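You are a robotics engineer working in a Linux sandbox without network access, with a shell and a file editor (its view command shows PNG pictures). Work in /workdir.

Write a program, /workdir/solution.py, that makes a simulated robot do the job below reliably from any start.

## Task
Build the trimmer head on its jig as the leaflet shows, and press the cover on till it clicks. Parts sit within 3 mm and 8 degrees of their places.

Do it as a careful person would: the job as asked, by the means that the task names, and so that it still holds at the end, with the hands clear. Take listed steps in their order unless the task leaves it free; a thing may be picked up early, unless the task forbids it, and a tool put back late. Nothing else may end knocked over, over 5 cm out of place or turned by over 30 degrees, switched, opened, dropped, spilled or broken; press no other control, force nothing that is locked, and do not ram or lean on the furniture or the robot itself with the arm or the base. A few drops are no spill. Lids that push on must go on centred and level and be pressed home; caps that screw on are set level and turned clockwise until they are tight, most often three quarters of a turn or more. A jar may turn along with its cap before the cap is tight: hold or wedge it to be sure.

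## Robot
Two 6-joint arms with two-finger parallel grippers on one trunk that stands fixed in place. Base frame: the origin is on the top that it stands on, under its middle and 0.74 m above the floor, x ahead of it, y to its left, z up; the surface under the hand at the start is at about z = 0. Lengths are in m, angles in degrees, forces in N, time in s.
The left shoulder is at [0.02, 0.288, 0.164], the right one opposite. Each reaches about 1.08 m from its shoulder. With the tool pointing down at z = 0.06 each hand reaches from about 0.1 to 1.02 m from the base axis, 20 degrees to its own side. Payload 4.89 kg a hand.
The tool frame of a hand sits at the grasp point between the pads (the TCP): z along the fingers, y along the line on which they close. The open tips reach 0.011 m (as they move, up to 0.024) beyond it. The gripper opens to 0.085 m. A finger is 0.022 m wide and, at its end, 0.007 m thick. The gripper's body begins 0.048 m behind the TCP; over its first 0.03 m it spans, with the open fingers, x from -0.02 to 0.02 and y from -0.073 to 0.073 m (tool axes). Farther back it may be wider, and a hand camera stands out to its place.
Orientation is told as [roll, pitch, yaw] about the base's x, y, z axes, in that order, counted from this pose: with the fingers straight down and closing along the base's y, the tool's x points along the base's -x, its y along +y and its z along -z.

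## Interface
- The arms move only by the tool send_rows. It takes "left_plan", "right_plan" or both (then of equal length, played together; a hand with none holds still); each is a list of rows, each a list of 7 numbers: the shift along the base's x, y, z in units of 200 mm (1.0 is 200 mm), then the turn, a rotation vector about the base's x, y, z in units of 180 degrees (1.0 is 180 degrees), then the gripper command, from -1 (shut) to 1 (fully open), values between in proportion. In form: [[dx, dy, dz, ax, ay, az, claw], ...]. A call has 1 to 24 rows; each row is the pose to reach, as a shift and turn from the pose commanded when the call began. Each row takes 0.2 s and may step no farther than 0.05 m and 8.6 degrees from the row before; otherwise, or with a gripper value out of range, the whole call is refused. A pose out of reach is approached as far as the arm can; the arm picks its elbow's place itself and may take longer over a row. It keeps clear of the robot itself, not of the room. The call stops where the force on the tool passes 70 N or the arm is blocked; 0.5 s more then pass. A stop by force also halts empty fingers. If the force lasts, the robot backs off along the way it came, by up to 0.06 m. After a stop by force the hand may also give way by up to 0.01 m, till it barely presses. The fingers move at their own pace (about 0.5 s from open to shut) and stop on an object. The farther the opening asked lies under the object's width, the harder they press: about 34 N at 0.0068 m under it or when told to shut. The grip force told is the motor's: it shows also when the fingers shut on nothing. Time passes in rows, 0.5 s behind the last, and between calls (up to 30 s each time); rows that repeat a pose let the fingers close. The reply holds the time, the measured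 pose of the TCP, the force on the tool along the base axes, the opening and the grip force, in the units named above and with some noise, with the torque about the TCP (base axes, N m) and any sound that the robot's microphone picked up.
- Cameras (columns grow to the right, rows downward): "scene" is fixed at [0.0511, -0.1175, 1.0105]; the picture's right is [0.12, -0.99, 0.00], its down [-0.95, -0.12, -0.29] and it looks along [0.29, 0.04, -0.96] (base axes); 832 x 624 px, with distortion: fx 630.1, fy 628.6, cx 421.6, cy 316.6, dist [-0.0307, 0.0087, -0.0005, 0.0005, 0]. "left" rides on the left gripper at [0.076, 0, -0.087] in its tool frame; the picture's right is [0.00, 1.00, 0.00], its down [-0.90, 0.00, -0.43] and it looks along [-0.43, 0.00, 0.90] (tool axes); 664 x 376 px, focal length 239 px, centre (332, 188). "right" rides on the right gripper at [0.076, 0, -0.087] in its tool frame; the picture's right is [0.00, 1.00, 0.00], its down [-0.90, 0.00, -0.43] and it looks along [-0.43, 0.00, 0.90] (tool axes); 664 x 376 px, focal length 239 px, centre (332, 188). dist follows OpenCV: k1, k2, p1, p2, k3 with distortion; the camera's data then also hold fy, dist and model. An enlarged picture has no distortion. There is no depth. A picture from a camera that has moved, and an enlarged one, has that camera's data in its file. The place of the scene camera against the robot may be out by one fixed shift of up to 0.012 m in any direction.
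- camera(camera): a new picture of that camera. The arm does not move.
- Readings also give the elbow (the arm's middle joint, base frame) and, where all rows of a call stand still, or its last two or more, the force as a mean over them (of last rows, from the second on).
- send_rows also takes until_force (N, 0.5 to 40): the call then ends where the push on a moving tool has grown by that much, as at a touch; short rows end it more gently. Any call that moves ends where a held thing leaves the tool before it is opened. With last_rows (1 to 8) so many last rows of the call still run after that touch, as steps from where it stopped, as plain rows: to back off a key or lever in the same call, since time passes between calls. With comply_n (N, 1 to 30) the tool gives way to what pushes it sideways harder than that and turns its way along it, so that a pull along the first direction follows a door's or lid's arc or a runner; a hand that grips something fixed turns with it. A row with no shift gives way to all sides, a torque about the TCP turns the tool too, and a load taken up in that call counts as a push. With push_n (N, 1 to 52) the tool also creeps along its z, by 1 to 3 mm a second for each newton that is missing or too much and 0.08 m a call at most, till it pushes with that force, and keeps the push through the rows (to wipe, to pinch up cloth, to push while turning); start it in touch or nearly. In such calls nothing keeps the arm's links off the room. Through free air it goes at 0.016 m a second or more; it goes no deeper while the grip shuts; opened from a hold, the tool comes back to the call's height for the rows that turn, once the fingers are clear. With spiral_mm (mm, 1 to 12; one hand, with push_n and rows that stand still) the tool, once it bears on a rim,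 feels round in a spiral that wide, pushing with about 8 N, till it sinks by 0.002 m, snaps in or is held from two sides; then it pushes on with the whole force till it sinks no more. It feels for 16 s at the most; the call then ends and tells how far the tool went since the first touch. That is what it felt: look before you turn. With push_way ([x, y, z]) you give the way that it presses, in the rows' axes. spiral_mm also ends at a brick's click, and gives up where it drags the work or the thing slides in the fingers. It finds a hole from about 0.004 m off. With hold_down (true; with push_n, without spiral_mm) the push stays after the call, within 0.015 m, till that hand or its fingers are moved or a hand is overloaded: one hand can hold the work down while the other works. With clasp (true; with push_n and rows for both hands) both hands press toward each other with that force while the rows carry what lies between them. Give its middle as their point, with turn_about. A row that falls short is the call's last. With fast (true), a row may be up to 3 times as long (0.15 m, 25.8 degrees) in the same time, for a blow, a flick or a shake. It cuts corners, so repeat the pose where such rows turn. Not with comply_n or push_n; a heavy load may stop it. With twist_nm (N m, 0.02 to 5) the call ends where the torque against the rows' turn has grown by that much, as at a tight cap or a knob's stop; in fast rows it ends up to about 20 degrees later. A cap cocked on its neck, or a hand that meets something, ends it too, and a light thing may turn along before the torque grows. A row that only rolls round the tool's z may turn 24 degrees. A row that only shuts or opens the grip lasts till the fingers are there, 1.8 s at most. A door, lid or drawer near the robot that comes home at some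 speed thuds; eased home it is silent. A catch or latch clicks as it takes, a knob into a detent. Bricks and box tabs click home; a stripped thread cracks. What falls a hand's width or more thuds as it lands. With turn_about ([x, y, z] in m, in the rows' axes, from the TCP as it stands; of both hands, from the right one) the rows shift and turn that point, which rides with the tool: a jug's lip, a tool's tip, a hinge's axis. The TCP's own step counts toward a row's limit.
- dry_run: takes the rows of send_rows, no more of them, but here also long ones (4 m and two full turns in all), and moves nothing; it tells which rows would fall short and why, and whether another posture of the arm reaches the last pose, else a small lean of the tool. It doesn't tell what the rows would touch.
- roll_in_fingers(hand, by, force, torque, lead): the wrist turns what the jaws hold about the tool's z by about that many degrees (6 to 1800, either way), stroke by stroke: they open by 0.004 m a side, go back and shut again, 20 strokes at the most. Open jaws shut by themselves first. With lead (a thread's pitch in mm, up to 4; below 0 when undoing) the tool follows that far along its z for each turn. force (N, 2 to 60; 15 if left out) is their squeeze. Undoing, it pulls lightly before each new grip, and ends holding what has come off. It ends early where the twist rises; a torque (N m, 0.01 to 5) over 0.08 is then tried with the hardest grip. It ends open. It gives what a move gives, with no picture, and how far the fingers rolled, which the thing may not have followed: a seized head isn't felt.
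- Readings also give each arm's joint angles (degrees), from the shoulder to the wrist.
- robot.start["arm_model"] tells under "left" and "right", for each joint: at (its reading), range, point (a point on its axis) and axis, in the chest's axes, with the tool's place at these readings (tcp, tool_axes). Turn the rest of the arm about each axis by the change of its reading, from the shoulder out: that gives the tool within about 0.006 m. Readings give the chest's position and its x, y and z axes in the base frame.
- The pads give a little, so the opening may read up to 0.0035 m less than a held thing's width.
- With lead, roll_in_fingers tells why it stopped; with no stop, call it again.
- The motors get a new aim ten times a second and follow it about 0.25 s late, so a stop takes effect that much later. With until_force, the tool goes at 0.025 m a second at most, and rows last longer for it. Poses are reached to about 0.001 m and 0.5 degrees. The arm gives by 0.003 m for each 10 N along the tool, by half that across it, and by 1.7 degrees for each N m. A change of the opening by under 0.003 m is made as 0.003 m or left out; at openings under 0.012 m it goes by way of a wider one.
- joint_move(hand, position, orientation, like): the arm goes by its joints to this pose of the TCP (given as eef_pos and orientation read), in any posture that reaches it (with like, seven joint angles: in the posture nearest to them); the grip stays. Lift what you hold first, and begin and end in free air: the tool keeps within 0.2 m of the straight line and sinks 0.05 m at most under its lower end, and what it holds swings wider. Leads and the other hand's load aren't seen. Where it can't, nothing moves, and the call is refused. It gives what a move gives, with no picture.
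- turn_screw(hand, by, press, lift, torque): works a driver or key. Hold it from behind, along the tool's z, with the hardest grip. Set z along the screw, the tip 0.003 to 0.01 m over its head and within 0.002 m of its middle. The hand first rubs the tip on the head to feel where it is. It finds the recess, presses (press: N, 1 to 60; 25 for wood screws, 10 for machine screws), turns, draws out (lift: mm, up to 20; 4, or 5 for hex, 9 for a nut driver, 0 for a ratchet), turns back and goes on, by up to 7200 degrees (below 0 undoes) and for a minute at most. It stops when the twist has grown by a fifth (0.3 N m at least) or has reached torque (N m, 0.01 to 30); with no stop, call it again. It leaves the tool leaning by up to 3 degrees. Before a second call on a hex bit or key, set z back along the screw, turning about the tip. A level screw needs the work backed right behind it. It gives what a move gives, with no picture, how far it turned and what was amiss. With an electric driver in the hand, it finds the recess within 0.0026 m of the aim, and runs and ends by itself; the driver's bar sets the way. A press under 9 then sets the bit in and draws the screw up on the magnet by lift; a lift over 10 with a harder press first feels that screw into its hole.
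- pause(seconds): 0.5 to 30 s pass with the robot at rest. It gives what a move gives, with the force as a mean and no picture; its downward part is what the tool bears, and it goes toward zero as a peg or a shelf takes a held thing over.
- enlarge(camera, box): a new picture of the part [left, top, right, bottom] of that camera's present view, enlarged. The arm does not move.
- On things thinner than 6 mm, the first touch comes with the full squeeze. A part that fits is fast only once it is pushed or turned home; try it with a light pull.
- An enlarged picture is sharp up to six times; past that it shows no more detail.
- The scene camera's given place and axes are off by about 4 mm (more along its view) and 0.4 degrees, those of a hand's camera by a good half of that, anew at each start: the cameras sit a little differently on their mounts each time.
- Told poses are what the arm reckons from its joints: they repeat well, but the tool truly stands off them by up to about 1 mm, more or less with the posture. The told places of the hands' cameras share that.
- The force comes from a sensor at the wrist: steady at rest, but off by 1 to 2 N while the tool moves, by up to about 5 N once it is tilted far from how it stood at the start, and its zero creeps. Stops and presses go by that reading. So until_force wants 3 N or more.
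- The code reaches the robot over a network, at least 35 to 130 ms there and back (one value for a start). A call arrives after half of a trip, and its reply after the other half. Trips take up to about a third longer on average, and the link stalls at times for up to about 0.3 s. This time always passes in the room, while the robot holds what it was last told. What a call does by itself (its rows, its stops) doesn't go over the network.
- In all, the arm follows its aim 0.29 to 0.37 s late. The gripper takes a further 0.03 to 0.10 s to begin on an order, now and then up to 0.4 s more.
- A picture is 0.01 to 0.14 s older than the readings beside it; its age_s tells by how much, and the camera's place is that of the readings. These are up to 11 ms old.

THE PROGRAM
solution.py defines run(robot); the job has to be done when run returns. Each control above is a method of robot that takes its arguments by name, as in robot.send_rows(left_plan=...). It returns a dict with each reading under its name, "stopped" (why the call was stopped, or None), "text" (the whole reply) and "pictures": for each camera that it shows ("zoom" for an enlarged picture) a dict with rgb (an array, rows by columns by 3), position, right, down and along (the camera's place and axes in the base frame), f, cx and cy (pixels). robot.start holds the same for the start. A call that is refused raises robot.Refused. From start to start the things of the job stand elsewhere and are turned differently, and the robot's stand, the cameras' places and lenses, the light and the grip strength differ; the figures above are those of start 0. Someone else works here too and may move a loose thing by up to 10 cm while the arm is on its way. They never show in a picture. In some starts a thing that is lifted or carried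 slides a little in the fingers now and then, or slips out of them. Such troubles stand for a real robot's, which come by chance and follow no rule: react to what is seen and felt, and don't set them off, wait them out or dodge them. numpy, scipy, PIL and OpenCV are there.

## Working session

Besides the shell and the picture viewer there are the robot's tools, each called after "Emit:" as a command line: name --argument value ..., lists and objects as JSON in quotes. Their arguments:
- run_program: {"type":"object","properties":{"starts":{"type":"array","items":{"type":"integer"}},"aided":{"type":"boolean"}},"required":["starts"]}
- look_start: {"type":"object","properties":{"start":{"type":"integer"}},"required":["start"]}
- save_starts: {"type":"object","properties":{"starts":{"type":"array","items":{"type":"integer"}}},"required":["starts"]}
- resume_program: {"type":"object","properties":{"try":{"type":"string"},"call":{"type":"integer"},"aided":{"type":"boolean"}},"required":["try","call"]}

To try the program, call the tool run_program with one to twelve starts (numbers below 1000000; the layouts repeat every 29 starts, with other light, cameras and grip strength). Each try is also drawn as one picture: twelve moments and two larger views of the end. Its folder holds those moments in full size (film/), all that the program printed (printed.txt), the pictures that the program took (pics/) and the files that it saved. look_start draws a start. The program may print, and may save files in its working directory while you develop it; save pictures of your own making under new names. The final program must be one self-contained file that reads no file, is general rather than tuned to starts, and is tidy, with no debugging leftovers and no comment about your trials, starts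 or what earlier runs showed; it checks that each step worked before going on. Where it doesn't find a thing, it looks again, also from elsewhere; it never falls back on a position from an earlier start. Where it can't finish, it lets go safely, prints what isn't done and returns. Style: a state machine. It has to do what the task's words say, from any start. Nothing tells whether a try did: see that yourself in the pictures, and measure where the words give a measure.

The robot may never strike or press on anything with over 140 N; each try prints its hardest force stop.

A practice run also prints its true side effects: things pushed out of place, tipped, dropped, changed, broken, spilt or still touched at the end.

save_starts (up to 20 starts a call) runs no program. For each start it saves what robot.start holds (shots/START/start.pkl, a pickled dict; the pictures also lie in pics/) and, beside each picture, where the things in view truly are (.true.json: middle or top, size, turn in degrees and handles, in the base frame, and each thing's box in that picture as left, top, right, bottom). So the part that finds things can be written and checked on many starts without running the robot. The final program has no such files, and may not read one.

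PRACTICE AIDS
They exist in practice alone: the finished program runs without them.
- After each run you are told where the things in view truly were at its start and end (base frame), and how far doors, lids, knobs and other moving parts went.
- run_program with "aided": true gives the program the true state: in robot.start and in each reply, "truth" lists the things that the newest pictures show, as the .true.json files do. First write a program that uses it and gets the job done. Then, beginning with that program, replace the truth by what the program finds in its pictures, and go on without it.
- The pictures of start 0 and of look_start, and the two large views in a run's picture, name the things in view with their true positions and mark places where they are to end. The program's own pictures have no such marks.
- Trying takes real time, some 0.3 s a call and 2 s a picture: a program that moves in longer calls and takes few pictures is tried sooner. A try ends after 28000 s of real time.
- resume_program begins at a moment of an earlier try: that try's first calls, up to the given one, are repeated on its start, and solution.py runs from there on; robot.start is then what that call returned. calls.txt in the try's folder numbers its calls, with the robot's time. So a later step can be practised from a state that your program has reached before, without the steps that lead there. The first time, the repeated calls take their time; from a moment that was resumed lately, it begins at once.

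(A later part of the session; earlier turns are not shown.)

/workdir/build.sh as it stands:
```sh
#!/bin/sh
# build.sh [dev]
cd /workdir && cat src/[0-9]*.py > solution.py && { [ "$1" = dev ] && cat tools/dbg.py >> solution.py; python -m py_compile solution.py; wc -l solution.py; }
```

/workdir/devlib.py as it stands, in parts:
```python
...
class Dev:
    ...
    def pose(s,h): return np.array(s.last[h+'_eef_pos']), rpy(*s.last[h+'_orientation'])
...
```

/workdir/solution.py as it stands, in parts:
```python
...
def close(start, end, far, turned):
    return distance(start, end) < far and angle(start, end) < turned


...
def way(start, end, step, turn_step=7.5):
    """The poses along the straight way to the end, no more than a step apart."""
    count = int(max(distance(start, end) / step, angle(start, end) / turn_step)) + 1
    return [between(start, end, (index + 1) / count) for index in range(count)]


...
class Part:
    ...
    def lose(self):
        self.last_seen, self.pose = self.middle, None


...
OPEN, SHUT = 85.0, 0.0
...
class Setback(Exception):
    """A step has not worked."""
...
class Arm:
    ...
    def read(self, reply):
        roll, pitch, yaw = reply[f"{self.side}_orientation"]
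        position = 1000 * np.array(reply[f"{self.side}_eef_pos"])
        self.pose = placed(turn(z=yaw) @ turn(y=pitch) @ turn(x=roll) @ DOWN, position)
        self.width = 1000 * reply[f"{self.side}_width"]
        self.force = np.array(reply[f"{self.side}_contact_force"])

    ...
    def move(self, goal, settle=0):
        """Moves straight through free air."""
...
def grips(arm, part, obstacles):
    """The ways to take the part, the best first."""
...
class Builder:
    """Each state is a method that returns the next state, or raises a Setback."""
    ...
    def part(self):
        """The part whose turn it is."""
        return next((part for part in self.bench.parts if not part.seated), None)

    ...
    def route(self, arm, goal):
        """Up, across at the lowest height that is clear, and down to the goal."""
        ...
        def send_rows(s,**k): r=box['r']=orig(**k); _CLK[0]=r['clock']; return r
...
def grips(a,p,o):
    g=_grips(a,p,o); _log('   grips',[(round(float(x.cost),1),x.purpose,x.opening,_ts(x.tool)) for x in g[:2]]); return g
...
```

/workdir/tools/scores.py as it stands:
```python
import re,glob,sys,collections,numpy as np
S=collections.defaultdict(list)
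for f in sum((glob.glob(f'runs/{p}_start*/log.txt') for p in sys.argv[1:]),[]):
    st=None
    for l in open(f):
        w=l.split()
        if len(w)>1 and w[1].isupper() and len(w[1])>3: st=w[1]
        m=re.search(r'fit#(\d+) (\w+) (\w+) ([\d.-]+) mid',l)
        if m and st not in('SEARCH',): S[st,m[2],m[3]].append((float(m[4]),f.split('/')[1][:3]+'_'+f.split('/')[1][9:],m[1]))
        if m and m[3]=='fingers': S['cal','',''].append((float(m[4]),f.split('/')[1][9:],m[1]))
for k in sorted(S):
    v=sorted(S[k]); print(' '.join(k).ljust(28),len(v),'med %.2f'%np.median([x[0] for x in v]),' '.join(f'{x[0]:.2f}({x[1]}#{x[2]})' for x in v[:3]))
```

Emit:
run_program --starts '[98,108,109,110,111,114,115,127]'

```text
start 98: the program ran to its end; ended at 319 s after 269 calls; force stops 0; side effects: none; picture: runs/013_start98/film.png
truly, at the start (base frame, m): head housing middle [0.337, 0.243, 0.03], turned -108.0 degrees; line eyelet middle [0.277, 0.369, 0.021], turned 42.0 degrees; line eyelet middle [0.227, 0.189, 0.021], turned -80.0 degrees; feed spring middle [0.152, 0.087, 0.01], turned -109.0 degrees; wound spool middle [0.43, -0.059, 0.028], turned 155.0 degrees; bump knob middle [0.259, -0.015, 0.025], turned 135.0 degrees; head cover middle [0.402, -0.239, 0.02], turned -46.0 degrees; head leaflet middle [0.597, 0.088, 0.133], turned -89.0 degrees; head jig middle [0.325, 0.1, 0.029], turned -90.0 degrees; head kit board middle [0.325, 0.1, 0.009], turned -90.0 degrees
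truly, at the end (base frame, m): head housing middle [0.325, 0.1, 0.058], turned -89.0 degrees; line eyelet middle [0.326, 0.056, 0.063], turned -90.0 degrees; wound spool middle [0.325, 0.1, 0.067], turned 156.0 degrees; bump knob middle [0.325, 0.1, 0.088], turned 122.0 degrees; head cover middle [0.325, 0.1, 0.078], turned -45.0 degrees; towel middle [0.288, 0.654, 0.022], its own corners [[0.257, 0.736, 0.003], [0.18, 0.659, 0.008], [0.399, 0.598, 0.003], [0.345, 0.724, 0.021]], 25% lying open; head jig middle [0.325, 0.1, 0.029], turned -90.0 degrees; head kit board middle [0.325, 0.1, 0.009], turned -90.0 degrees; head leaflet middle [0.597, 0.088, 0.133], turned -89.0 degrees
69 set_down: the first eyelet slipped out of the fingers
124 insert: the first eyelet slipped out of the fingers
319 the head is built and its cover has clicked

start 108: the program ran to its end; ended at 220 s after 187 calls; force stops 0; side effects: none; picture: runs/013_start108/film.png
truly, at the start (base frame, m): head housing middle [0.466, 0.195, 0.03], turned -139.0 degrees; line eyelet middle [0.348, 0.241, 0.021], turned 123.0 degrees; line eyelet middle [0.333, 0.096, 0.021], turned -90.0 degrees; feed spring middle [0.258, -0.174, 0.02], turned 49.0 degrees; wound spool middle [0.449, -0.16, 0.028], turned 2.0 degrees; bump knob middle [0.331, -0.208, 0.025], turned -135.0 degrees; head cover middle [0.428, -0.35, 0.02], turned 113.0 degrees; head leaflet middle [0.645, 0.0, 0.133], turned -90.0 degrees; head jig middle [0.375, 0.0, 0.029], turned -90.0 degrees; head kit board middle [0.375, 0.0, 0.009], turned -90.0 degrees
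truly, at the end (base frame, m): head housing middle [0.375, 0.0, 0.058], turned -89.0 degrees; line eyelet middle [0.376, -0.044, 0.063], turned 91.0 degrees; line eyelet middle [0.375, 0.043, 0.063], turned -90.0 degrees; wound spool middle [0.375, 0.0, 0.067], turned 3.0 degrees; bump knob middle [0.375, -0.001, 0.088], turned -134.0 degrees; head cover middle [0.375, 0.0, 0.078], turned 114.0 degrees; towel middle [0.338, 0.554, 0.022], its own corners [[0.307, 0.636, 0.003], [0.23, 0.559, 0.008], [0.449, 0.498, 0.003], [0.395, 0.624, 0.021]], 25% lying open
87 insert: the second eyelet stopped 3.8 mm from its seat
220 the head is built and its cover has clicked

start 109: the program ran to its end; ended at 310 s after 281 calls; force stops 0; side effects: none; picture: runs/013_start109/film.png
truly, at the start (base frame, m): head housing middle [0.387, 0.26, 0.03], turned -76.0 degrees; line eyelet middle [0.186, 0.161, 0.011], turned 97.0 degrees; line eyelet middle [0.293, 0.258, 0.021], turned -36.0 degrees; feed spring middle [0.163, -0.045, 0.01], turned -167.0 degrees; wound spool middle [0.341, -0.041, 0.028], turned 156.0 degrees; bump knob middle [0.441, -0.124, 0.025], turned 82.0 degrees; head cover middle [0.297, -0.229, 0.022], turned -120.0 degrees; head leaflet middle [0.59, 0.074, 0.133], turned -90.0 degrees; head jig middle [0.325, 0.1, 0.029], turned -90.0 degrees; head kit board middle [0.325, 0.1, 0.009], turned -90.0 degrees
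truly, at the end (base frame, m): head housing middle [0.325, 0.1, 0.058], turned -90.0 degrees; line eyelet middle [0.326, 0.056, 0.063], turned 90.0 degrees; bump knob middle [0.325, 0.1, 0.088], turned 82.0 degrees; head cover middle [0.325, 0.1, 0.078], turned -120.0 degrees; towel middle [0.288, 0.654, 0.022], its own corners [[0.257, 0.736, 0.003], [0.18, 0.659, 0.008], [0.399, 0.598, 0.003], [0.345, 0.724, 0.021]], 25% lying open; head jig middle [0.325, 0.1, 0.029], turned -90.0 degrees; head kit board middle [0.325, 0.1, 0.009], turned -90.0 degrees
59 insert: the first eyelet slipped out of the fingers
121 set_down: the first eyelet slipped out of the fingers
310 the head is built and its cover has clicked

start 110: the program ran to its end; ended at 235 s after 200 calls; force stops 0; side effects: none; picture: runs/013_start110/film.png
truly, at the start (base frame, m): head housing middle [0.353, 0.242, 0.03], turned 11.0 degrees; line eyelet middle [0.213, 0.133, 0.021], turned -150.0 degrees; line eyelet middle [0.269, 0.299, 0.021], turned 172.0 degrees; feed spring middle [0.206, 0.066, 0.02], turned -30.0 degrees; wound spool middle [0.333, -0.07, 0.028], turned 84.0 degrees; bump knob middle [0.265, -0.165, 0.025], turned -90.0 degrees; head cover middle [0.31, -0.293, 0.021], turned -89.0 degrees; head leaflet middle [0.579, 0.068, 0.133], turned -87.0 degrees; head jig middle [0.325, 0.05, 0.029], turned -90.0 degrees; head kit board middle [0.325, 0.05, 0.009], turned -90.0 degrees
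truly, at the end (base frame, m): head housing middle [0.325, 0.05, 0.058], turned 90.0 degrees; line eyelet middle [0.326, 0.006, 0.063], turned 90.0 degrees; wound spool middle [0.326, 0.05, 0.067], turned 87.0 degrees; bump knob middle [0.325, 0.05, 0.088], turned -92.0 degrees; head cover middle [0.325, 0.05, 0.078], turned -87.0 degrees; towel middle [0.288, 0.604, 0.022], its own corners [[0.257, 0.686, 0.003], [0.18, 0.609, 0.008], [0.399, 0.548, 0.003], [0.345, 0.674, 0.021]], 25% lying open
135 grasp: the spool has been moved
140 inspect: the spool is not where it was
235 the head is built and its cover has clicked

start 111: the program ran to its end; ended at 209 s after 183 calls; force stops 0; side effects: none; picture: runs/013_start111/film.png
truly, at the start (base frame, m): head housing middle [0.41, 0.155, 0.03], turned -90.0 degrees; line eyelet middle [0.421, 0.229, 0.021], turned 0.0 degrees; line eyelet middle [0.319, 0.114, 0.021], turned 76.0 degrees; feed spring middle [0.213, -0.025, 0.01], turned -25.0 degrees; wound spool middle [0.425, -0.14, 0.028], turned -90.0 degrees; bump knob middle [0.311, -0.174, 0.025], turned 27.0 degrees; head cover middle [0.423, -0.319, 0.023], turned 47.0 degrees; head leaflet middle [0.65, -0.055, 0.133], turned -89.0 degrees; head jig middle [0.375, 0.0, 0.029], turned -90.0 degrees
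truly, at the end (base frame, m): head housing middle [0.376, 0.0, 0.058], turned -90.0 degrees; line eyelet middle [0.376, -0.044, 0.063], turned -90.0 degrees; wound spool middle [0.376, 0.0, 0.067], turned -89.0 degrees; bump knob middle [0.375, 0.0, 0.088], turned 28.0 degrees; head cover middle [0.376, 0.0, 0.078], turned 48.0 degrees; towel middle [0.338, 0.554, 0.022], its own corners [[0.307, 0.636, 0.003], [0.23, 0.559, 0.008], [0.449, 0.498, 0.003], [0.395, 0.624, 0.021]], 25% lying open
209 the head is built and its cover has clicked

start 114: the program ran to its end; ended at 237 s after 183 calls; force stops 0; side effects: none; picture: runs/013_start114/film.png
truly, at the start (base frame, m): head housing middle [0.47, 0.153, 0.03], turned 176.0 degrees; line eyelet middle [0.372, 0.22, 0.021], turned 58.0 degrees; line eyelet middle [0.305, 0.228, 0.021], turned 42.0 degrees; feed spring middle [0.243, -0.097, 0.01], turned -58.0 degrees; wound spool middle [0.425, -0.14, 0.028], turned -90.0 degrees; bump knob middle [0.316, -0.194, 0.025], turned -139.0 degrees; head cover middle [0.43, -0.315, 0.023], turned 170.0 degrees; head leaflet middle [0.641, 0.0, 0.133], turned -92.0 degrees; head jig middle [0.375, 0.0, 0.029], turned -90.0 degrees; head kit board middle [0.375, 0.0, 0.009], turned -90.0 degrees
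truly, at the end (base frame, m): head housing middle [0.375, -0.001, 0.058], turned 90.0 degrees; line eyelet middle [0.375, -0.045, 0.063], turned 90.0 degrees; line eyelet middle [0.375, 0.042, 0.063], turned 90.0 degrees; wound spool middle [0.375, -0.001, 0.067], turned -89.0 degrees; bump knob middle [0.375, 0.0, 0.088], turned -138.0 degrees; head cover middle [0.375, -0.001, 0.078], turned 171.0 degrees; towel middle [0.338, 0.554, 0.022], its own corners [[0.307, 0.636, 0.003], [0.23, 0.559, 0.008], [0.449, 0.498, 0.003], [0.395, 0.624, 0.021]], 25% lying open
237 the head is built and its cover has clicked

start 115: the program ran to its end; ended at 225 s after 179 calls; force stops 0; side effects: none; picture: runs/013_start115/film.png
truly, at the start (base frame, m): head housing middle [0.476, 0.25, 0.03], turned -83.0 degrees; line eyelet middle [0.31, 0.189, 0.021], turned 140.0 degrees; line eyelet middle [0.347, 0.339, 0.021], turned 45.0 degrees; feed spring middle [0.236, 0.068, 0.01], turned -178.0 degrees; wound spool middle [0.461, -0.112, 0.028], turned 14.0 degrees; bump knob middle [0.322, -0.089, 0.025], turned 25.0 degrees; head cover middle [0.468, -0.249, 0.019], turned 147.0 degrees; head leaflet middle [0.645, 0.1, 0.133], turned -90.0 degrees; head jig middle [0.375, 0.1, 0.029], turned -90.0 degrees; head kit board middle [0.375, 0.1, 0.009], turned -90.0 degrees
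truly, at the end (base frame, m): head housing middle [0.375, 0.1, 0.058], turned -90.0 degrees; line eyelet middle [0.375, 0.056, 0.063], turned 90.0 degrees; line eyelet middle [0.376, 0.144, 0.063], turned 89.0 degrees; wound spool middle [0.376, 0.1, 0.067], turned 14.0 degrees; bump knob middle [0.376, 0.1, 0.088], turned 25.0 degrees; head cover middle [0.375, 0.1, 0.078], turned 146.0 degrees; towel middle [0.338, 0.654, 0.022], its own corners [[0.307, 0.736, 0.003], [0.23, 0.659, 0.008], [0.449, 0.598, 0.003], [0.395, 0.724, 0.021]], 25% lying open; head jig middle [0.375, 0.1, 0.029], turned -90.0 degrees; head kit board middle [0.375, 0.1, 0.009], turned -90.0 degrees
225 the head is built and its cover has clicked

start 127: the program ran to its end; ended at 264 s after 227 calls; force stops 0; side effects: none; picture: runs/013_start127/film.png
truly, at the start (base frame, m): head housing middle [0.337, 0.243, 0.03], turned -108.0 degrees; line eyelet middle [0.277, 0.369, 0.021], turned 42.0 degrees; line eyelet middle [0.227, 0.189, 0.021], turned -80.0 degrees; feed spring middle [0.152, 0.087, 0.01], turned -109.0 degrees; wound spool middle [0.43, -0.059, 0.028], turned 155.0 degrees; bump knob middle [0.259, -0.015, 0.025], turned 135.0 degrees; head cover middle [0.402, -0.239, 0.02], turned -46.0 degrees; head leaflet middle [0.597, 0.088, 0.133], turned -89.0 degrees; head jig middle [0.325, 0.1, 0.029], turned -90.0 degrees; head kit board middle [0.325, 0.1, 0.009], turned -90.0 degrees
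truly, at the end (base frame, m): head housing middle [0.325, 0.1, 0.058], turned -89.0 degrees; line eyelet middle [0.326, 0.056, 0.063], turned -90.0 degrees; wound spool middle [0.325, 0.1, 0.067], turned 156.0 degrees; bump knob middle [0.325, 0.1, 0.088], turned 106.0 degrees; head cover middle [0.325, 0.1, 0.078], turned -45.0 degrees; towel middle [0.288, 0.654, 0.022], its own corners [[0.257, 0.736, 0.003], [0.18, 0.659, 0.008], [0.399, 0.598, 0.003], [0.345, 0.724, 0.021]], 25% lying open; head jig middle [0.325, 0.1, 0.029], turned -90.0 degrees; head kit board middle [0.325, 0.1, 0.009], turned -90.0 degrees
31 insert: the housing slipped out of the fingers
264 the head is built and its cover has clicked
```

```bash
cd /workdir && grep -v "^ *[0-9.]*    [lr] n" runs/013_start109/log.txt | sed -n '/INSPECT first eyelet/,/first eyelet is in place/p' | cut -c1-210 | awk 'NR<=75'
```

```text
  41.4 INSPECT first eyelet left cpu 8
  43.5    fit#18 identify eyelet 0.84 mid[293.  258.1  21.7] lean 0.1 yaw 144.4 d[ 0.4 -0.7  0.3]
  43.5 GRASP first eyelet left cpu 9
  43.5    grips [(0.5, 'fit', 30, '[293.  258.1  41.2] rv[ 0.  -0.  54.4]'), (1.4, 'fit', 30, '[293.  258.1  46.7] rv[ 0.  -0.  54.4]')]
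  48.6    fit#19 track eyelet 0.72 mid[293.1 258.   21.9] lean 0.4 yaw 144.3 d[ 0.  -0.   0.2]
  52.6    fit#20 track eyelet 0.70 mid[293.2 257.8  22.1] lean 0.3 yaw 144.3 d[ 0.1 -0.2  0.2]
  54.1 INSERT first eyelet left cpu 9
  58.7 ## insert: the first eyelet slipped out of the fingers
  58.7 RECOVER first eyelet left cpu 9
  59.7 SEARCH first eyelet left cpu 9
  66.3    fit#21 identify eyelet 0.78 mid[314.8 198.   15.9] lean 89.5 yaw 89.8 d[-0.9 -1.4 -5.5]
  66.3 INSPECT first eyelet left cpu 10
  72.6    fit#22 identify eyelet 0.73 mid[316.3 199.1  15.7] lean 89.0 yaw -38.3 d[ 3.8  1.1 -5.7]
  72.6 GRASP first eyelet left cpu 11
  72.6    grips [(7.8, 'move', 40, '[316.3 199.1  36.1] rv[  0.    0.  -55.7]'), (9.3, 'move', 40, '[316.3 199.1  36.1] rv[  0.    0.  124.3]')]
  77.7    fit#23 track eyelet 0.73 mid[316.1 199.3  16. ] lean 89.9 yaw 40.6 d[-0.1  0.2  0.4]
  81.9    fit#24 track eyelet 0.71 mid[316.2 199.2  15.8] lean 89.9 yaw 102.2 d[ 0.  -0.1 -0.3]
  83.4 SET_DOWN first eyelet left cpu 11
  92.7 INSPECT first eyelet left cpu 11
  96.5    fit#25 identify eyelet 0.79 mid[319.8 209.9  16.1] lean 89.9 yaw 76.3 d[ 2.3  0.1 -5.3]
  96.5 GRASP first eyelet left cpu 12
  96.5    grips [(4.0, 'stand up', 40, '[306.7 209.9  38.5] rv[  0.  -35.    0.2]'), (6.3, 'stand up', 40, '[332.9 210.   38.5] rv[ -54.1   -0.1 -171.5]')]
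  96.5    unreachable [306.7 209.9  38.5] rv[  0.  -35.    0.2] left hand would fall short: row 2, 3 (row 2: the arm would meet the robot's body; short by 0.002 m and 5.0 degrees; another posture of the arm rea
 106.6    fit#26 track eyelet 0.78 mid[320.1 210.   15.7] lean 89.9 yaw 30.8 d[ 0.2  0.1 -0.4]
 110.8    fit#27 track eyelet 0.82 mid[320.1 209.9  15.5] lean 90.0 yaw 79.9 d[ 0.1 -0.1 -0.2]
 112.3 SET_DOWN first eyelet left cpu 12
 112.3    unreachable [354.  232.3  34.5] rv[-38.   45.7  73.4] left hand would fall short: row 2, 3 (row 2: joint 6 at its end (1 is at the shoulder); short by 0.031 m and 121.0 degrees; another posture of the
 112.3    unreachable [354.  262.3  34.5] rv[-38.   45.7  73.4] left hand would fall short: row 2, 3 (row 2: joint 6 at its end (1 is at the shoulder); short by 0.055 m and 122.0 degrees; another posture of the
 112.3    unreachable [324.  232.3  34.5] rv[-38.   45.7  73.4] left hand would fall short: row 2, 3 (row 2: joint 6 at its end (1 is at the shoulder); short by 0.025 m and 121.0 degrees; another posture of the
 112.3    unreachable [384.  232.3  34.5] rv[-38.   45.7  73.4] left hand would fall short: row 2, 3 (row 2: joint 6 at its end (1 is at the shoulder); short by 0.054 m and 121.0 degrees; another posture of the
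 112.3    unreachable [324.  262.3  34.5] rv[-38.   45.7  73.4] left hand would fall short: row 2, 3 (row 2: joint 6 at its end (1 is at the shoulder); short by 0.052 m and 122.0 degrees; another posture of the
 112.3    unreachable [307.5 224.5  34.5] rv[-18.9  52.8  36.8] left hand would fall short: row 2, 3 (row 2: joint 6 at its end (1 is at the shoulder); short by 0.029 m and 149.0 degrees; another posture of the
 112.3    unreachable [384.  262.3  34.5] rv[-38.   45.7  73.4] left hand would fall short: row 2, 3 (row 2: joint 6 at its end (1 is at the shoulder); short by 0.071 m and 122.0 degrees; another posture of the
 112.3    unreachable [354.  292.3  34.5] rv[-38.   45.7  73.4] left hand would fall short: row 2, 3 (row 2: joint 6 at its end (1 is at the shoulder); short by 0.083 m and 122.0 degrees; another posture of the
 112.3    unreachable [307.5 254.5  34.5] rv[-18.9  52.8  36.8] left hand would fall short: row 2, 3 (row 2: joint 6 at its end (1 is at the shoulder); short by 0.051 m and 149.0 degrees; another posture of the
 112.3    unreachable [384.  292.3  34.5] rv[-38.   45.7  73.4] left hand would fall short: row 2, 3 (row 2: joint 6 at its end (1 is at the shoulder); short by 0.094 m and 122.0 degrees; another posture of the
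 112.3    unreachable [324.  292.3  34.5] rv[-38.   45.7  73.4] left hand would fall short: row 2, 3 (row 2: joint 6 at its end (1 is at the shoulder); short by 0.081 m and 122.0 degrees; another posture of the
 112.3    unreachable [354.  322.3  34.5] rv[-38.   45.7  73.4] left hand would fall short: row 2, 3 (row 2: joint 6 at its end (1 is at the shoulder); short by 0.111 m and 122.0 degrees; another posture of the
 112.3    unreachable [307.5 284.5  34.5] rv[-18.9  52.8  36.8] left hand would fall short: row 2, 3 (row 2: joint 6 at its end (1 is at the shoulder); short by 0.078 m and 149.0 degrees; another posture of the
 112.3    unreachable [384.  322.3  34.5] rv[-38.   45.7  73.4] left hand would fall short: row 2, 3 (row 2: joint 6 at its end (1 is at the shoulder); short by 0.12 m and 122.0 degrees; another posture of the 
 112.3    unreachable [324.  322.3  34.5] rv[-38.   45.7  73.4] left hand would fall short: row 2, 3 (row 2: joint 6 at its end (1 is at the shoulder); short by 0.11 m and 122.0 degrees; another posture of the 
 112.3    unreachable [354.  352.3  34.5] rv[-38.   45.7  73.4] left hand would fall short: row 2, 3 (row 2: joint 6 at its end (1 is at the shoulder); short by 0.14 m and 122.0 degrees; another posture of the 
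 120.7 ## set_down: the first eyelet slipped out of the fingers
 120.7 RECOVER first eyelet left cpu 13
 121.6 SEARCH first eyelet left cpu 13
 130.4    fit#28 identify eyelet 0.76 mid[324.2 300.5  21.5] lean 0.3 yaw 150.4 d[ 1.2 -0.7  0.1]
 130.4 INSPECT first eyelet left cpu 14
 136.4    fit#29 identify eyelet 0.83 mid[324.2 299.8  21.6] lean 0.1 yaw 150.4 d[-0.  -0.7  0.2]
 136.4 GRASP first eyelet left cpu 15
 136.4    grips [(0.5, 'fit', 30, '[324.2 299.8  41.1] rv[ 0.  -0.  60.4]'), (1.5, 'fit', 30, '[324.2 299.8  46.6] rv[ 0.  -0.  60.4]')]
 141.7    fit#30 track eyelet 0.70 mid[324.2 299.8  22. ] lean 0.5 yaw 150.2 d[-0.1 -0.   0.3]
 145.7    fit#31 track eyelet 0.70 mid[324.  299.4  21.9] lean 0.1 yaw 150.2 d[-0.1 -0.4 -0. ]
 147.2 INSERT first eyelet left cpu 15
 151.5    fit#32 sight_load eyelet 0.66 mid[325.8 142.9  99.2] lean 0.6 yaw 90.3 d[ 0.6  0.  -3.8]
 151.5    load first eyelet taken [ 0.6  0.  19.2] slid [-0. -0.  0.] turned [-0.3 -0.  -0.2]
 151.5    fit#33 track housing 0.53 mid[325.3  99.4  58.3] lean 0.1 yaw 89.9 d[ 0.1 -0.2  0.1]
 155.9 RELEASE first eyelet left cpu 15
 158.2 CHECK first eyelet left cpu 15
 161.0    fit#34 track eyelet 0.71 mid[325.6 143.2  64.3] lean 0.4 yaw 90.2 d[0.3 0.2 1.4]
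 161.0 ## the first eyelet is in place
```

View /workdir/runs/013_start109/film.png

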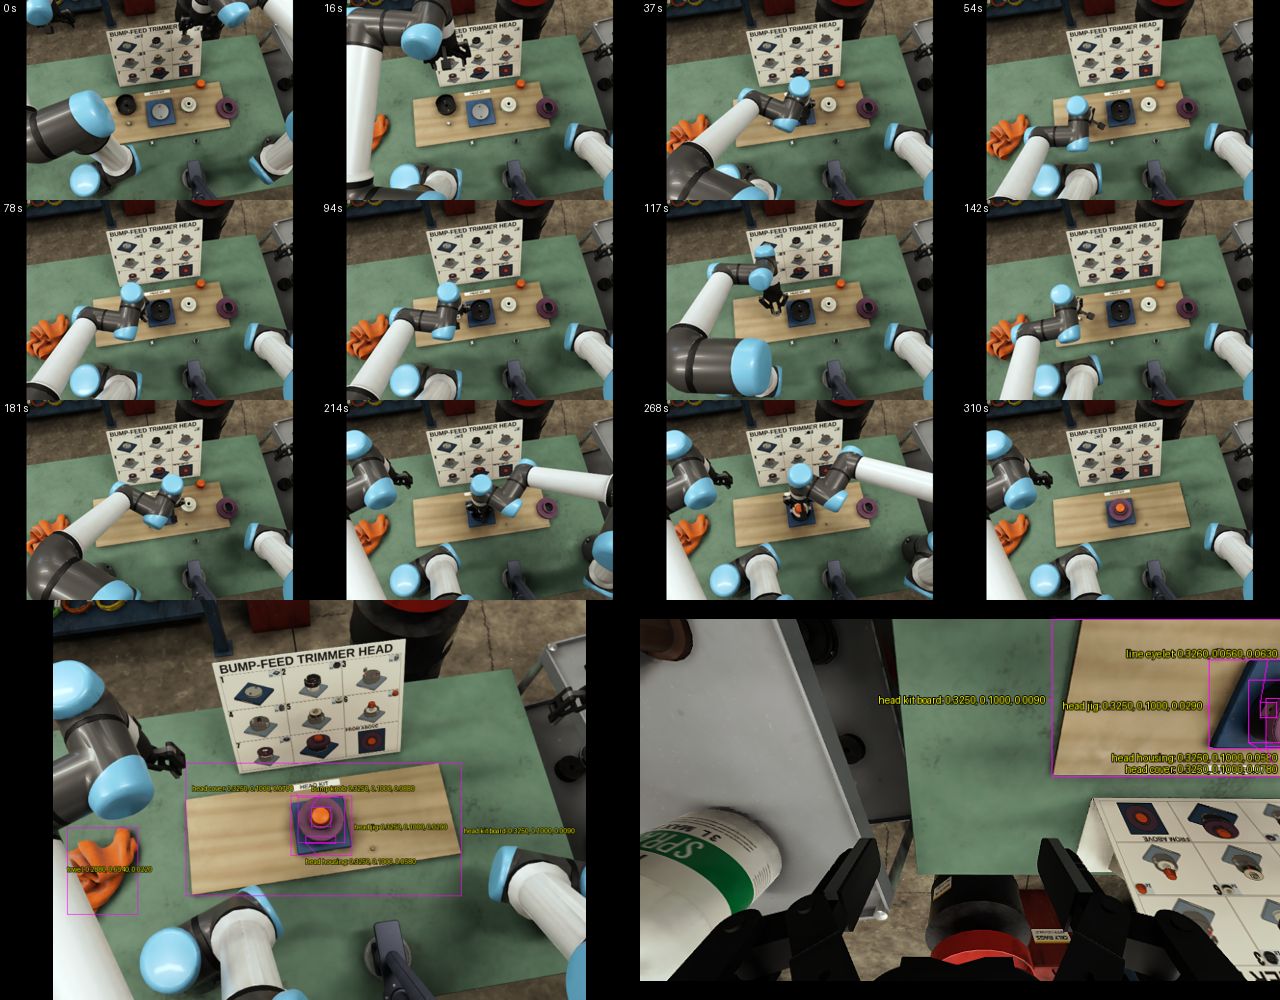

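```bash
cd /workdir && for s in 109 98 127; do echo == $s; grep -v unreachable runs/013_start$s/log.txt | grep -B6 "slipped out" | cut -c1-175; done
```

```text
== 109
  52.6    fit#20 track eyelet 0.70 mid[293.2 257.8  22.1] lean 0.3 yaw 144.3 d[ 0.1 -0.2  0.2]
  54.1    l n2  at [293.6 258.4  41.3] rv[-0.2 -0.3 54.3] err[ 0.5  0.4 -0.1] w 10.0 F[-0.7  0.1  0.8]  
  54.1 INSERT first eyelet left cpu 9
  55.6    l n3  at [292.9 258.3 119.6] rv[-0.2 -0.3 54.3] err[-0.2  0.3  0.2] w 10.0 F[-0.1  0.  -0.1]  
  58.7    l n2  at [315.9 179.7 119.4] rv[ 0.1  0.4 17.5] err[ 0.   0.  -0.1] w 20.1 F[-0.4  0.6 -0.1]  
  58.7    l n10  at [315.9 179.7 119.4] rv[ 0.1  0.4 17.5] err[-10.3  36.6  -0. ] w 20.1 F[-0.4  0.6 -0.1]  
  58.7 ## insert: the first eyelet slipped out of the fingers
--
 110.8    fit#27 track eyelet 0.82 mid[320.1 209.9  15.5] lean 90.0 yaw 79.9 d[ 0.1 -0.1 -0.2]
 112.3    l n2  at [333.2 210.   38.3] rv[ 53.9  -0.  171.6] err[ 0.  -0.   0.2] w 20.1 F[-1.   0.   0.2]  
 112.3 SET_DOWN first eyelet left cpu 12
 117.1    l n3  at [333.6 210.  102.6] rv[ 53.9  -0.  171.6] err[ 0.4 -0.   0.2] w 20.1 F[-1.2 -0.7 -1.4]  
 120.7    l n2  at [343.5 256.7 101.9] rv[  -1.9   28.6 -131.3] err[ 0.  -0.1 -0.1] w 29.9 F[-0.2  0.8  0.7]  
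 120.7    l n17  at [343.5 256.7 101.9] rv[  -1.9   28.6 -131.3] err[-10.3 -50.9  -0.5] w 29.9 F[-0.2  0.8  0.7]  
 120.7 ## set_down: the first eyelet slipped out of the fingers
== 98
  64.6    l n11 {'until_force': 6} at [282.  373.8  41.1] rv[-5.4 14.1 41.4] err[ 0.1  0.5 -0.2] w 40.5 F[0.4 0.3 0.7]  
  64.6    fit#40 track eyelet 0.66 mid[277.1 369.2  21.1] lean 0.2 yaw 41.6 d[-0.1  0.1 -0.2]
  66.1    l n2  at [282.  373.8  41.2] rv[-5.4 14.1 41.4] err[ 0.1  0.5 -0.1] w 20.0 F[0.2 0.3 1.4]  
  66.1 SET_DOWN first eyelet left cpu 19
  69.4    l n2  at [282.2 373.8  96.4] rv[-5.7 14.5 41.3] err[ 0.1  0.  -0.1] w 29.9 F[-0.1 -0.4  0.2]  
  69.4    l n2  at [282.2 373.8  96.4] rv[-5.7 14.5 41.3] err[0.3 0.5 0.4] w 29.9 F[-0.1 -0.4  0.2]  
  69.4 ## set_down: the first eyelet slipped out of the fingers
--
 118.5    fit#48 track eyelet 0.66 mid[319.7 330.2  21.3] lean 0.6 yaw -0.1 d[ 0.   0.  -0.1]
 120.1    l n2  at [319.9 330.   40.7] rv[ -0.2  -0.  -90. ] err[ 0.2 -0.2 -0.1] w 9.9 F[-0.5 -0.5  1. ]  
 120.1 INSERT first eyelet left cpu 22
 121.5    l n3  at [319.4 330.  118.5] rv[ -0.2  -0.  -90. ] err[-0.3 -0.2 -0.3] w 9.9 F[-0.1  0.2 -0.2]  
 124.3    l n2  at [320.9 287.7 118.8] rv[  0.2   0.3 -69.4] err[ 0.  -0.2  0.1] w 20.0 F[0.2 0.3 0.3]  
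 124.3    l n15  at [320.9 287.7 118.8] rv[  0.2   0.3 -69.4] err[ -5.1 144.6  -0. ] w 20.0 F[0.2 0.3 0.3]  
 124.3 ## insert: the first eyelet slipped out of the fingers
== 127
  26.4    l n10 {'until_force': 6} at [337.3 242.4  49. ] rv[ -0.1  -0.2 -18. ] err[-0.3 -0.3 -0.1] w 34.3 F[ 0.5 -0.2  1. ]  
  26.4    fit#16 track housing 0.58 mid[337.3 242.8  29.7] lean 0.2 yaw 72.0 d[-0.2  0.1  0.1]
  28.2    l n2  at [337.3 242.4  49. ] rv[ -0.   -0.2 -18. ] err[-0.3 -0.3 -0.1] w 13.9 F[0.  0.1 0.5]  
  28.2 INSERT housing left cpu 8
  30.7    l n2  at [337.2 242.4 104.4] rv[ -0.1  -0.2 -18.1] err[ 0.   0.  -0.1] w 24.0 F[-0.3  0.1 -0.3]  
  30.7    l n2  at [337.2 242.4 104.4] rv[ -0.1  -0.2 -18.1] err[-0.4 -0.3  0. ] w 24.0 F[-0.3  0.1 -0.3]  
  30.7 ## insert: the housing slipped out of the fingers
```

```bash
cd /workdir && cat > tools/drop.py <<'E'


# ---- dev only: lets parts fall on purpose, to exercise the recovery
_travel=Builder.travel; _DROP={}
def _travel2(self,arm,goal):
    if not _DROP:
        rng=np.random.default_rng(int(self.robot.start['pictures']['scene']['rgb'].sum())%100000)
        _DROP.update({p.name:(rng.uniform(*DROP_RANGE) if any(k in p.name for k in DROP_PARTS) else None) for p in self.bench.parts})
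    if arm.load and sys._getframe(1).f_code.co_name=='insert' and _DROP[arm.load.part.name]:
        load=arm.load; f=_DROP[load.part.name]; _DROP[load.part.name]=None
        up,over,_=self.route(arm,goal)
        if not close(up,arm.aim,3,2): arm.move(up)
        poses=way(arm.aim,over,30); k=max(1,int(round(f*len(poses)))); poses=poses[:k+1][:22]
        plan=arm.plan(poses); rows=plan[arm.side+'_plan']
        for r in rows[k-1:]: r[6]=min(1,2*(load.width+12)/OPEN-1)
        arm.opening=min(OPEN,load.width+12); arm.load=None
        arm.read(self.robot.send_rows(**plan)); arm.aim=arm.pose; load.part.pose=arm.pose@load.pose; load.part.lose()
        raise Setback(f'DROP {load.part.name} {f:.2f}')
    return _travel(self,arm,goal)
Builder.travel=_travel2
E
cat > drop.sh <<'E'
#!/bin/sh
# drop.sh "('spool','knob')" "(0.3,1)"
cd /workdir && ./build.sh dev && cat tools/drop.py >> solution.py && echo "DROP_PARTS=$1; DROP_RANGE=$2" >> solution.py
E
chmod +x drop.sh; ./drop.sh "('housing','eyelet','spring','spool','knob','cover')" "(0.35,1.0)"
```

```text
1355 solution.py
```

Emit:
run_program --starts '[0,2,3,5,7,9,12,16]'

```text
start 0: the program ran to its end; ended at 526 s after 474 calls; force stops 0; side effects: none; picture: runs/014_start0/film.png
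truly, at the start (base frame, m): head housing middle [0.445, 0.158, 0.03], turned -134.0 degrees; line eyelet middle [0.325, 0.238, 0.021], turned -4.0 degrees; line eyelet middle [0.219, 0.075, 0.011], turned -155.0 degrees; feed spring middle [0.24, -0.066, 0.01], turned 6.0 degrees; wound spool middle [0.481, -0.147, 0.028], turned 61.0 degrees; bump knob middle [0.318, -0.285, 0.025], turned -78.0 degrees; head cover middle [0.437, -0.318, 0.023], turned 165.0 degrees; head leaflet middle [0.645, 0.0, 0.133], turned -90.0 degrees; head jig middle [0.375, 0.0, 0.029], turned -90.0 degrees; head kit board middle [0.375, 0.0, 0.009], turned -90.0 degrees
truly, at the end (base frame, m): head housing middle [0.374, 0.0, 0.058], turned -90.0 degrees; line eyelet middle [0.375, -0.044, 0.063], turned 90.0 degrees; line eyelet middle [0.375, 0.044, 0.063], turned -90.0 degrees; feed spring middle [0.373, 0.0, 0.052], turned -168.0 degrees; wound spool middle [0.466, -0.156, 0.028], turned -10.0 degrees; bump knob middle [0.318, -0.285, 0.025], turned -78.0 degrees; head cover middle [0.437, -0.318, 0.023], turned 165.0 degrees; towel middle [0.338, 0.554, 0.022], its own corners [[0.307, 0.636, 0.003], [0.23, 0.559, 0.008], [0.449, 0.498, 0.003], [0.395, 0.624, 0.021]], 25% lying open
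33 insert: DROP housing 0.56
88 insert: DROP first eyelet 0.52
142 insert: DROP second eyelet 0.61
172 set_down: the second eyelet slipped out of the fingers
247 grasp: the spring has been moved
250 inspect: the spring is not where it was
279 insert: DROP spring 0.81
360 insert: DROP spool 0.85
383 inspect: the spool is not where it was
401 inspect: the spool is not where it was
419 inspect: the spool is not where it was
436 inspect: the spool is not where it was
454 inspect: the spool is not where it was
471 inspect: the spool is not where it was
488 inspect: the spool is not where it was
506 inspect: the spool is not where it was
523 inspect: the spool is not where it was
526 not done: spool, knob, cover

start 2: the program ran to its end; ended at 487 s after 483 calls; force stops 0; side effects: none; picture: runs/014_start2/film.png
truly, at the start (base frame, m): head housing middle [0.405, 0.238, 0.03], turned -80.0 degrees; line eyelet middle [0.242, 0.129, 0.011], turned -165.0 degrees; line eyelet middle [0.361, 0.328, 0.021], turned -141.0 degrees; feed spring middle [0.228, -0.079, 0.01], turned 1.0 degrees; wound spool middle [0.425, -0.09, 0.028], turned -90.0 degrees; bump knob middle [0.333, -0.248, 0.025], turned -94.0 degrees; head cover middle [0.473, -0.246, 0.021], turned 68.0 degrees; head leaflet middle [0.635, 0.084, 0.133], turned -91.0 degrees; head jig middle [0.375, 0.05, 0.029], turned -90.0 degrees; head kit board middle [0.375, 0.05, 0.009], turned -90.0 degrees
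truly, at the end (base frame, m): head housing middle [0.375, 0.051, 0.058], turned -90.0 degrees; line eyelet middle [0.375, 0.094, 0.063], turned -90.0 degrees; line eyelet middle [0.375, 0.008, 0.063], turned -90.0 degrees; feed spring middle [0.375, 0.05, 0.052], turned -76.0 degrees; wound spool middle [0.37, -0.029, 0.051], turned -80.0 degrees; bump knob middle [0.333, -0.248, 0.025], turned -94.0 degrees; head cover middle [0.473, -0.246, 0.021], turned 68.0 degrees; towel middle [0.338, 0.604, 0.022], its own corners [[0.307, 0.686, 0.003], [0.23, 0.609, 0.008], [0.449, 0.548, 0.003], [0.395, 0.674, 0.021]], 25% lying open
29 insert: DROP housing 0.39
80 insert: DROP first eyelet 0.59
162 insert: DROP second eyelet 0.39
246 insert: DROP spring 0.95
312 inspect: the spool is not where it was
334 insert: DROP spool 0.60
381 search: the spool is nowhere to be seen
428 search: the spool is nowhere to be seen
476 search: the spool is nowhere to be seen
487 not done: spool, knob, cover

start 3: the program ran to its end; ended at 390 s after 311 calls; force stops 0; side effects: none; picture: runs/014_start3/film.png
truly, at the start (base frame, m): head housing middle [0.41, 0.205, 0.03], turned -90.0 degrees; line eyelet middle [0.399, 0.279, 0.021], turned 13.0 degrees; line eyelet middle [0.259, 0.148, 0.021], turned -72.0 degrees; feed spring middle [0.239, 0.046, 0.01], turned 34.0 degrees; wound spool middle [0.425, -0.09, 0.028], turned -90.0 degrees; bump knob middle [0.315, -0.165, 0.025], turned -90.0 degrees; head cover middle [0.521, -0.235, 0.019], turned 7.0 degrees; head leaflet middle [0.616, 0.096, 0.133], turned -88.0 degrees; head jig middle [0.375, 0.05, 0.029], turned -90.0 degrees; head kit board middle [0.375, 0.05, 0.009], turned -90.0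 degrees
truly, at the end (base frame, m): head housing middle [0.374, 0.05, 0.058], turned -90.0 degrees; line eyelet middle [0.378, 0.027, 0.047], turned 10.0 degrees; line eyelet middle [0.374, 0.093, 0.063], turned -90.0 degrees; feed spring middle [0.239, 0.046, 0.01], turned 34.0 degrees; wound spool middle [0.425, -0.09, 0.028], turned -90.0 degrees; bump knob middle [0.315, -0.165, 0.025], turned -90.0 degrees; head cover middle [0.521, -0.235, 0.019], turned 7.0 degrees; towel middle [0.338, 0.604, 0.022], its own corners [[0.307, 0.686, 0.003], [0.23, 0.609, 0.008], [0.449, 0.548, 0.003], [0.395, 0.674, 0.021]], 25% lying open
28 insert: DROP housing 0.72
44 inspect: the housing is not where it was
90 insert: DROP first eyelet 0.97
147 grasp: the fingers met something on their way down to the first eyelet
220 insert: DROP second eyelet 0.99
264 grasp: the fingers met something on their way down to the second eyelet
276 grasp: the fingers met something on their way down to the second eyelet
294 grasp: the fingers met something on their way down to the second eyelet
312 grasp: the fingers met something on their way down to the second eyelet
324 grasp: the fingers met something on their way down to the second eyelet
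336 grasp: the fingers met something on their way down to the second eyelet
356 grasp: the fingers met something on their way down to the second eyelet
374 grasp: the fingers met something on their way down to the second eyelet
386 grasp: the fingers met something on their way down to the second eyelet
390 not done: second eyelet, spring, spool, knob, cover

start 5: the program ran to its end; ended at 459 s after 375 calls; force stops 0; side effects: none; picture: runs/014_start5/film.png
truly, at the start (base frame, m): head housing middle [0.457, 0.248, 0.03], turned -6.0 degrees; line eyelet middle [0.22, 0.104, 0.011], turned -61.0 degrees; line eyelet middle [0.317, 0.215, 0.021], turned 19.0 degrees; feed spring middle [0.281, -0.034, 0.02], turned -56.0 degrees; wound spool middle [0.475, -0.109, 0.028], turned 152.0 degrees; bump knob middle [0.332, -0.236, 0.025], turned -47.0 degrees; head cover middle [0.494, -0.286, 0.019], turned -34.0 degrees; head leaflet middle [0.644, 0.086, 0.133], turned -90.0 degrees; head jig middle [0.375, 0.05, 0.029], turned -90.0 degrees; head kit board middle [0.375, 0.05, 0.009], turned -90.0 degrees
truly, at the end (base frame, m): head housing middle [0.375, 0.05, 0.058], turned -90.0 degrees; line eyelet middle [0.374, 0.007, 0.063], turned 90.0 degrees; wound spool middle [0.375, 0.05, 0.067], turned -180.0 degrees; bump knob middle [0.375, 0.05, 0.088], turned -47.0 degrees; head cover middle [0.375, 0.05, 0.078], turned -35.0 degrees; towel middle [0.338, 0.604, 0.022], its own corners [[0.307, 0.686, 0.003], [0.23, 0.609, 0.008], [0.449, 0.548, 0.003], [0.395, 0.674, 0.021]], 25% lying open
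31 insert: DROP housing 0.57
85 insert: DROP first eyelet 0.67
105 grasp: the first eyelet has been moved
110 inspect: the first eyelet is not where it was
190 insert: DROP second eyelet 0.54
249 insert: DROP spring 0.67
304 insert: DROP spool 0.78
355 insert: DROP knob 0.54
408 insert: DROP cover 0.51
458 the head is built and its cover has clicked

start 7: the program ran to its end; ended at 725 s after 548 calls; force stops 0; side effects: none; picture: runs/014_start7/film.png
truly, at the start (base frame, m): head housing middle [0.44, 0.265, 0.03], turned -81.0 degrees; line eyelet middle [0.36, 0.307, 0.021], turned -134.0 degrees; line eyelet middle [0.304, 0.246, 0.021], turned -127.0 degrees; feed spring middle [0.224, -0.076, 0.01], turned 24.0 degrees; wound spool middle [0.425, -0.09, 0.028], turned -90.0 degrees; bump knob middle [0.315, -0.165, 0.025], turned -90.0 degrees; head cover middle [0.436, -0.246, 0.023], turned -100.0 degrees; head leaflet middle [0.629, 0.106, 0.133], turned -85.0 degrees; head jig middle [0.375, 0.05, 0.029], turned -90.0 degrees; towel middle [0.338, 0.604, 0.022], its own corners [[0.307, 0.686, 0.003], [0.23, 0.609, 0.008], [0.449, 0.548, 0.003], [0.395, 0.674, 0.021]], 25% lying open; head kit board middle [0.375, 0.05, 0.009], turned -90.0 degrees
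truly, at the end (base frame, m): head housing middle [0.375, 0.05, 0.058], turned -89.0 degrees; line eyelet middle [0.375, 0.007, 0.063], turned -90.0 degrees; wound spool middle [0.375, 0.05, 0.067], turned -93.0 degrees; bump knob middle [0.375, 0.05, 0.088], turned -99.0 degrees; head cover middle [0.375, 0.05, 0.078], turned -102.0 degrees; towel middle [0.338, 0.604, 0.022], its own corners [[0.307, 0.686, 0.003], [0.23, 0.609, 0.008], [0.449, 0.548, 0.003], [0.395, 0.674, 0.021]], 25% lying open
29 insert: DROP housing 0.70
82 insert: DROP first eyelet 0.51
134 insert: DROP second eyelet 0.90
186 inspect: the second eyelet is not where it was
232 inspect: the second eyelet is not where it was
278 inspect: the second eyelet is not where it was
340 grasp: the fingers met something on their way down to the second eyelet
345 inspect: the second eyelet is not where it was
484 insert: DROP spring 0.55
537 insert: DROP spool 0.97
556 inspect: the spool is not where it was
592 insert: the spool stopped 9.9 mm from its seat
621 insert: DROP knob 0.73
672 insert: DROP cover 0.42
725 the head is built and its cover has clicked

start 9: the program ran to its end; ended at 646 s after 510 calls; force stops 0; side effects: none; picture: runs/014_start9/film.png
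truly, at the start (base frame, m): head housing middle [0.403, 0.145, 0.03], turned 94.0 degrees; line eyelet middle [0.436, 0.236, 0.021], turned -1.0 degrees; line eyelet middle [0.468, 0.222, 0.021], turned 56.0 degrees; feed spring middle [0.291, -0.157, 0.02], turned 82.0 degrees; wound spool middle [0.398, -0.13, 0.028], turned -115.0 degrees; bump knob middle [0.259, 0.054, 0.025], turned -107.0 degrees; head cover middle [0.448, -0.311, 0.022], turned -25.0 degrees; head leaflet middle [0.623, -0.005, 0.133], turned -91.0 degrees; head jig middle [0.375, 0.0, 0.029], turned -90.0 degrees; head kit board middle [0.375, 0.0, 0.009], turned -90.0 degrees
truly, at the end (base frame, m): head housing middle [0.375, 0.0, 0.058], turned 90.0 degrees; line eyelet middle [0.375, -0.043, 0.063], turned -89.0 degrees; line eyelet middle [0.375, 0.044, 0.063], turned -90.0 degrees; wound spool middle [0.375, 0.0, 0.067], turned -114.0 degrees; bump knob middle [0.375, 0.001, 0.088], turned -68.0 degrees; head cover middle [0.361, -0.074, 0.056], turned -22.0 degrees; towel middle [0.338, 0.554, 0.022], its own corners [[0.307, 0.636, 0.003], [0.23, 0.559, 0.008], [0.449, 0.498, 0.003], [0.395, 0.624, 0.021]], 25% lying open
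28 insert: DROP housing 0.58
82 insert: DROP first eyelet 0.53
168 insert: DROP second eyelet 0.67
254 insert: DROP spring 0.36
310 insert: DROP spool 0.58
365 insert: DROP knob 0.86
421 insert: DROP cover 0.95
441 inspect: the cover is not where it was
456 inspect: the cover is not where it was
490 inspect: the cover is not where it was
518 inspect: the cover is not where it was
533 inspect: the cover is not where it was
566 inspect: the cover is not where it was
582 inspect: the cover is not where it was
609 inspect: the cover is not where it was
642 inspect: the cover is not where it was
646 not done: cover

start 12: the program ran to its end; ended at 634 s after 396 calls; force stops 0; side effects: none; picture: runs/014_start12/film.png
truly, at the start (base frame, m): head housing middle [0.455, 0.22, 0.03], turned 149.0 degrees; line eyelet middle [0.32, 0.212, 0.021], turned -15.0 degrees; line eyelet middle [0.326, 0.268, 0.021], turned -89.0 degrees; feed spring middle [0.268, -0.006, 0.02], turned 72.0 degrees; wound spool middle [0.425, -0.09, 0.028], turned -90.0 degrees; bump knob middle [0.337, -0.245, 0.025], turned 86.0 degrees; head cover middle [0.454, -0.232, 0.023], turned 61.0 degrees; head leaflet middle [0.645, 0.05, 0.133], turned -90.0 degrees; head jig middle [0.375, 0.05, 0.029], turned -90.0 degrees; head kit board middle [0.375, 0.05, 0.009], turned -90.0 degrees; towel middle [0.338, 0.604, 0.022], its own corners [[0.307, 0.686, 0.003], [0.23, 0.609, 0.008], [0.449, 0.548, 0.003], [0.395, 0.674, 0.021]], 25% lying open
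truly, at the end (base frame, m): head housing middle [0.375, 0.05, 0.058], turned 89.0 degrees; line eyelet middle [0.342, 0.058, 0.055], turned -179.0 degrees; line eyelet middle [0.376, 0.093, 0.063], turned -90.0 degrees; feed spring middle [0.268, -0.006, 0.02], turned 72.0 degrees; wound spool middle [0.425, -0.09, 0.028], turned -90.0 degrees; bump knob middle [0.337, -0.245, 0.025], turned 86.0 degrees; head cover middle [0.454, -0.232, 0.023], turned 61.0 degrees; towel middle [0.338, 0.604, 0.022], its own corners [[0.307, 0.686, 0.003], [0.23, 0.609, 0.008], [0.449, 0.548, 0.003], [0.395, 0.674, 0.021]], 25% lying open
32 insert: DROP housing 0.79
90 insert: DROP first eyelet 0.59
117 grasp: the first eyelet is not between the fingers
124 inspect: the first eyelet is not where it was
180 set_down: the first eyelet slipped out of the fingers
262 insert: DROP second eyelet 0.90
325 grasp: the second eyelet has been moved
331 inspect: the second eyelet is not where it was
392 grasp: the second eyelet has been moved
400 inspect: the second eyelet is not where it was
458 grasp: the second eyelet has been moved
465 inspect: the second eyelet is not where it was
526 grasp: the second eyelet is not between the fingers
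534 inspect: the second eyelet is not where it was
628 inspect: the second eyelet is not where it was
634 not done: second eyelet, spring, spool, knob, cover

start 16: the program ran to its end; ended at 441 s after 318 calls; force stops 0; side effects: none; picture: runs/014_start16/film.png
truly, at the start (base frame, m): head housing middle [0.434, 0.184, 0.03], turned -80.0 degrees; line eyelet middle [0.277, 0.102, 0.021], turned -158.0 degrees; line eyelet middle [0.311, 0.16, 0.021], turned -105.0 degrees; feed spring middle [0.229, -0.026, 0.01], turned -93.0 degrees; wound spool middle [0.425, -0.14, 0.028], turned -90.0 degrees; bump knob middle [0.318, -0.155, 0.025], turned -138.0 degrees; head cover middle [0.319, -0.291, 0.023], turned -112.0 degrees; head leaflet middle [0.638, 0.045, 0.133], turned -90.0 degrees
truly, at the end (base frame, m): head housing middle [0.375, -0.001, 0.058], turned -90.0 degrees; line eyelet middle [0.375, 0.043, 0.063], turned -90.0 degrees; line eyelet middle [0.354, 0.02, 0.053], turned -96.0 degrees; feed spring middle [0.229, -0.026, 0.01], turned -93.0 degrees; wound spool middle [0.425, -0.14, 0.028], turned -90.0 degrees; bump knob middle [0.318, -0.155, 0.025], turned -138.0 degrees; head cover middle [0.319, -0.291, 0.023], turned -112.0 degrees; towel middle [0.338, 0.554, 0.022], its own corners [[0.307, 0.636, 0.003], [0.23, 0.559, 0.008], [0.449, 0.498, 0.003], [0.395, 0.624, 0.021]], 25% lying open
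29 insert: DROP housing 0.75
85 insert: DROP first eyelet 0.64
111 grasp: the fingers met something on their way down to the first eyelet
127 grasp: the fingers met something on their way down to the first eyelet
144 grasp: the fingers met something on their way down to the first eyelet
161 grasp: the fingers met something on their way down to the first eyelet
178 grasp: the fingers met something on their way down to the first eyelet
250 insert: DROP second eyelet 0.86
299 grasp: the fingers met something on their way down to the second eyelet
314 grasp: the fingers met something on their way down to the second eyelet
331 grasp: the fingers met something on their way down to the second eyelet
350 grasp: the fingers met something on their way down to the second eyelet
366 grasp: the fingers met something on their way down to the second eyelet
382 grasp: the fingers met something on their way down to the second eyelet
401 grasp: the fingers met something on their way down to the second eyelet
421 grasp: the fingers met something on their way down to the second eyelet
436 grasp: the fingers met something on their way down to the second eyelet
441 not done: second eyelet, spring, spool, knob, cover
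```

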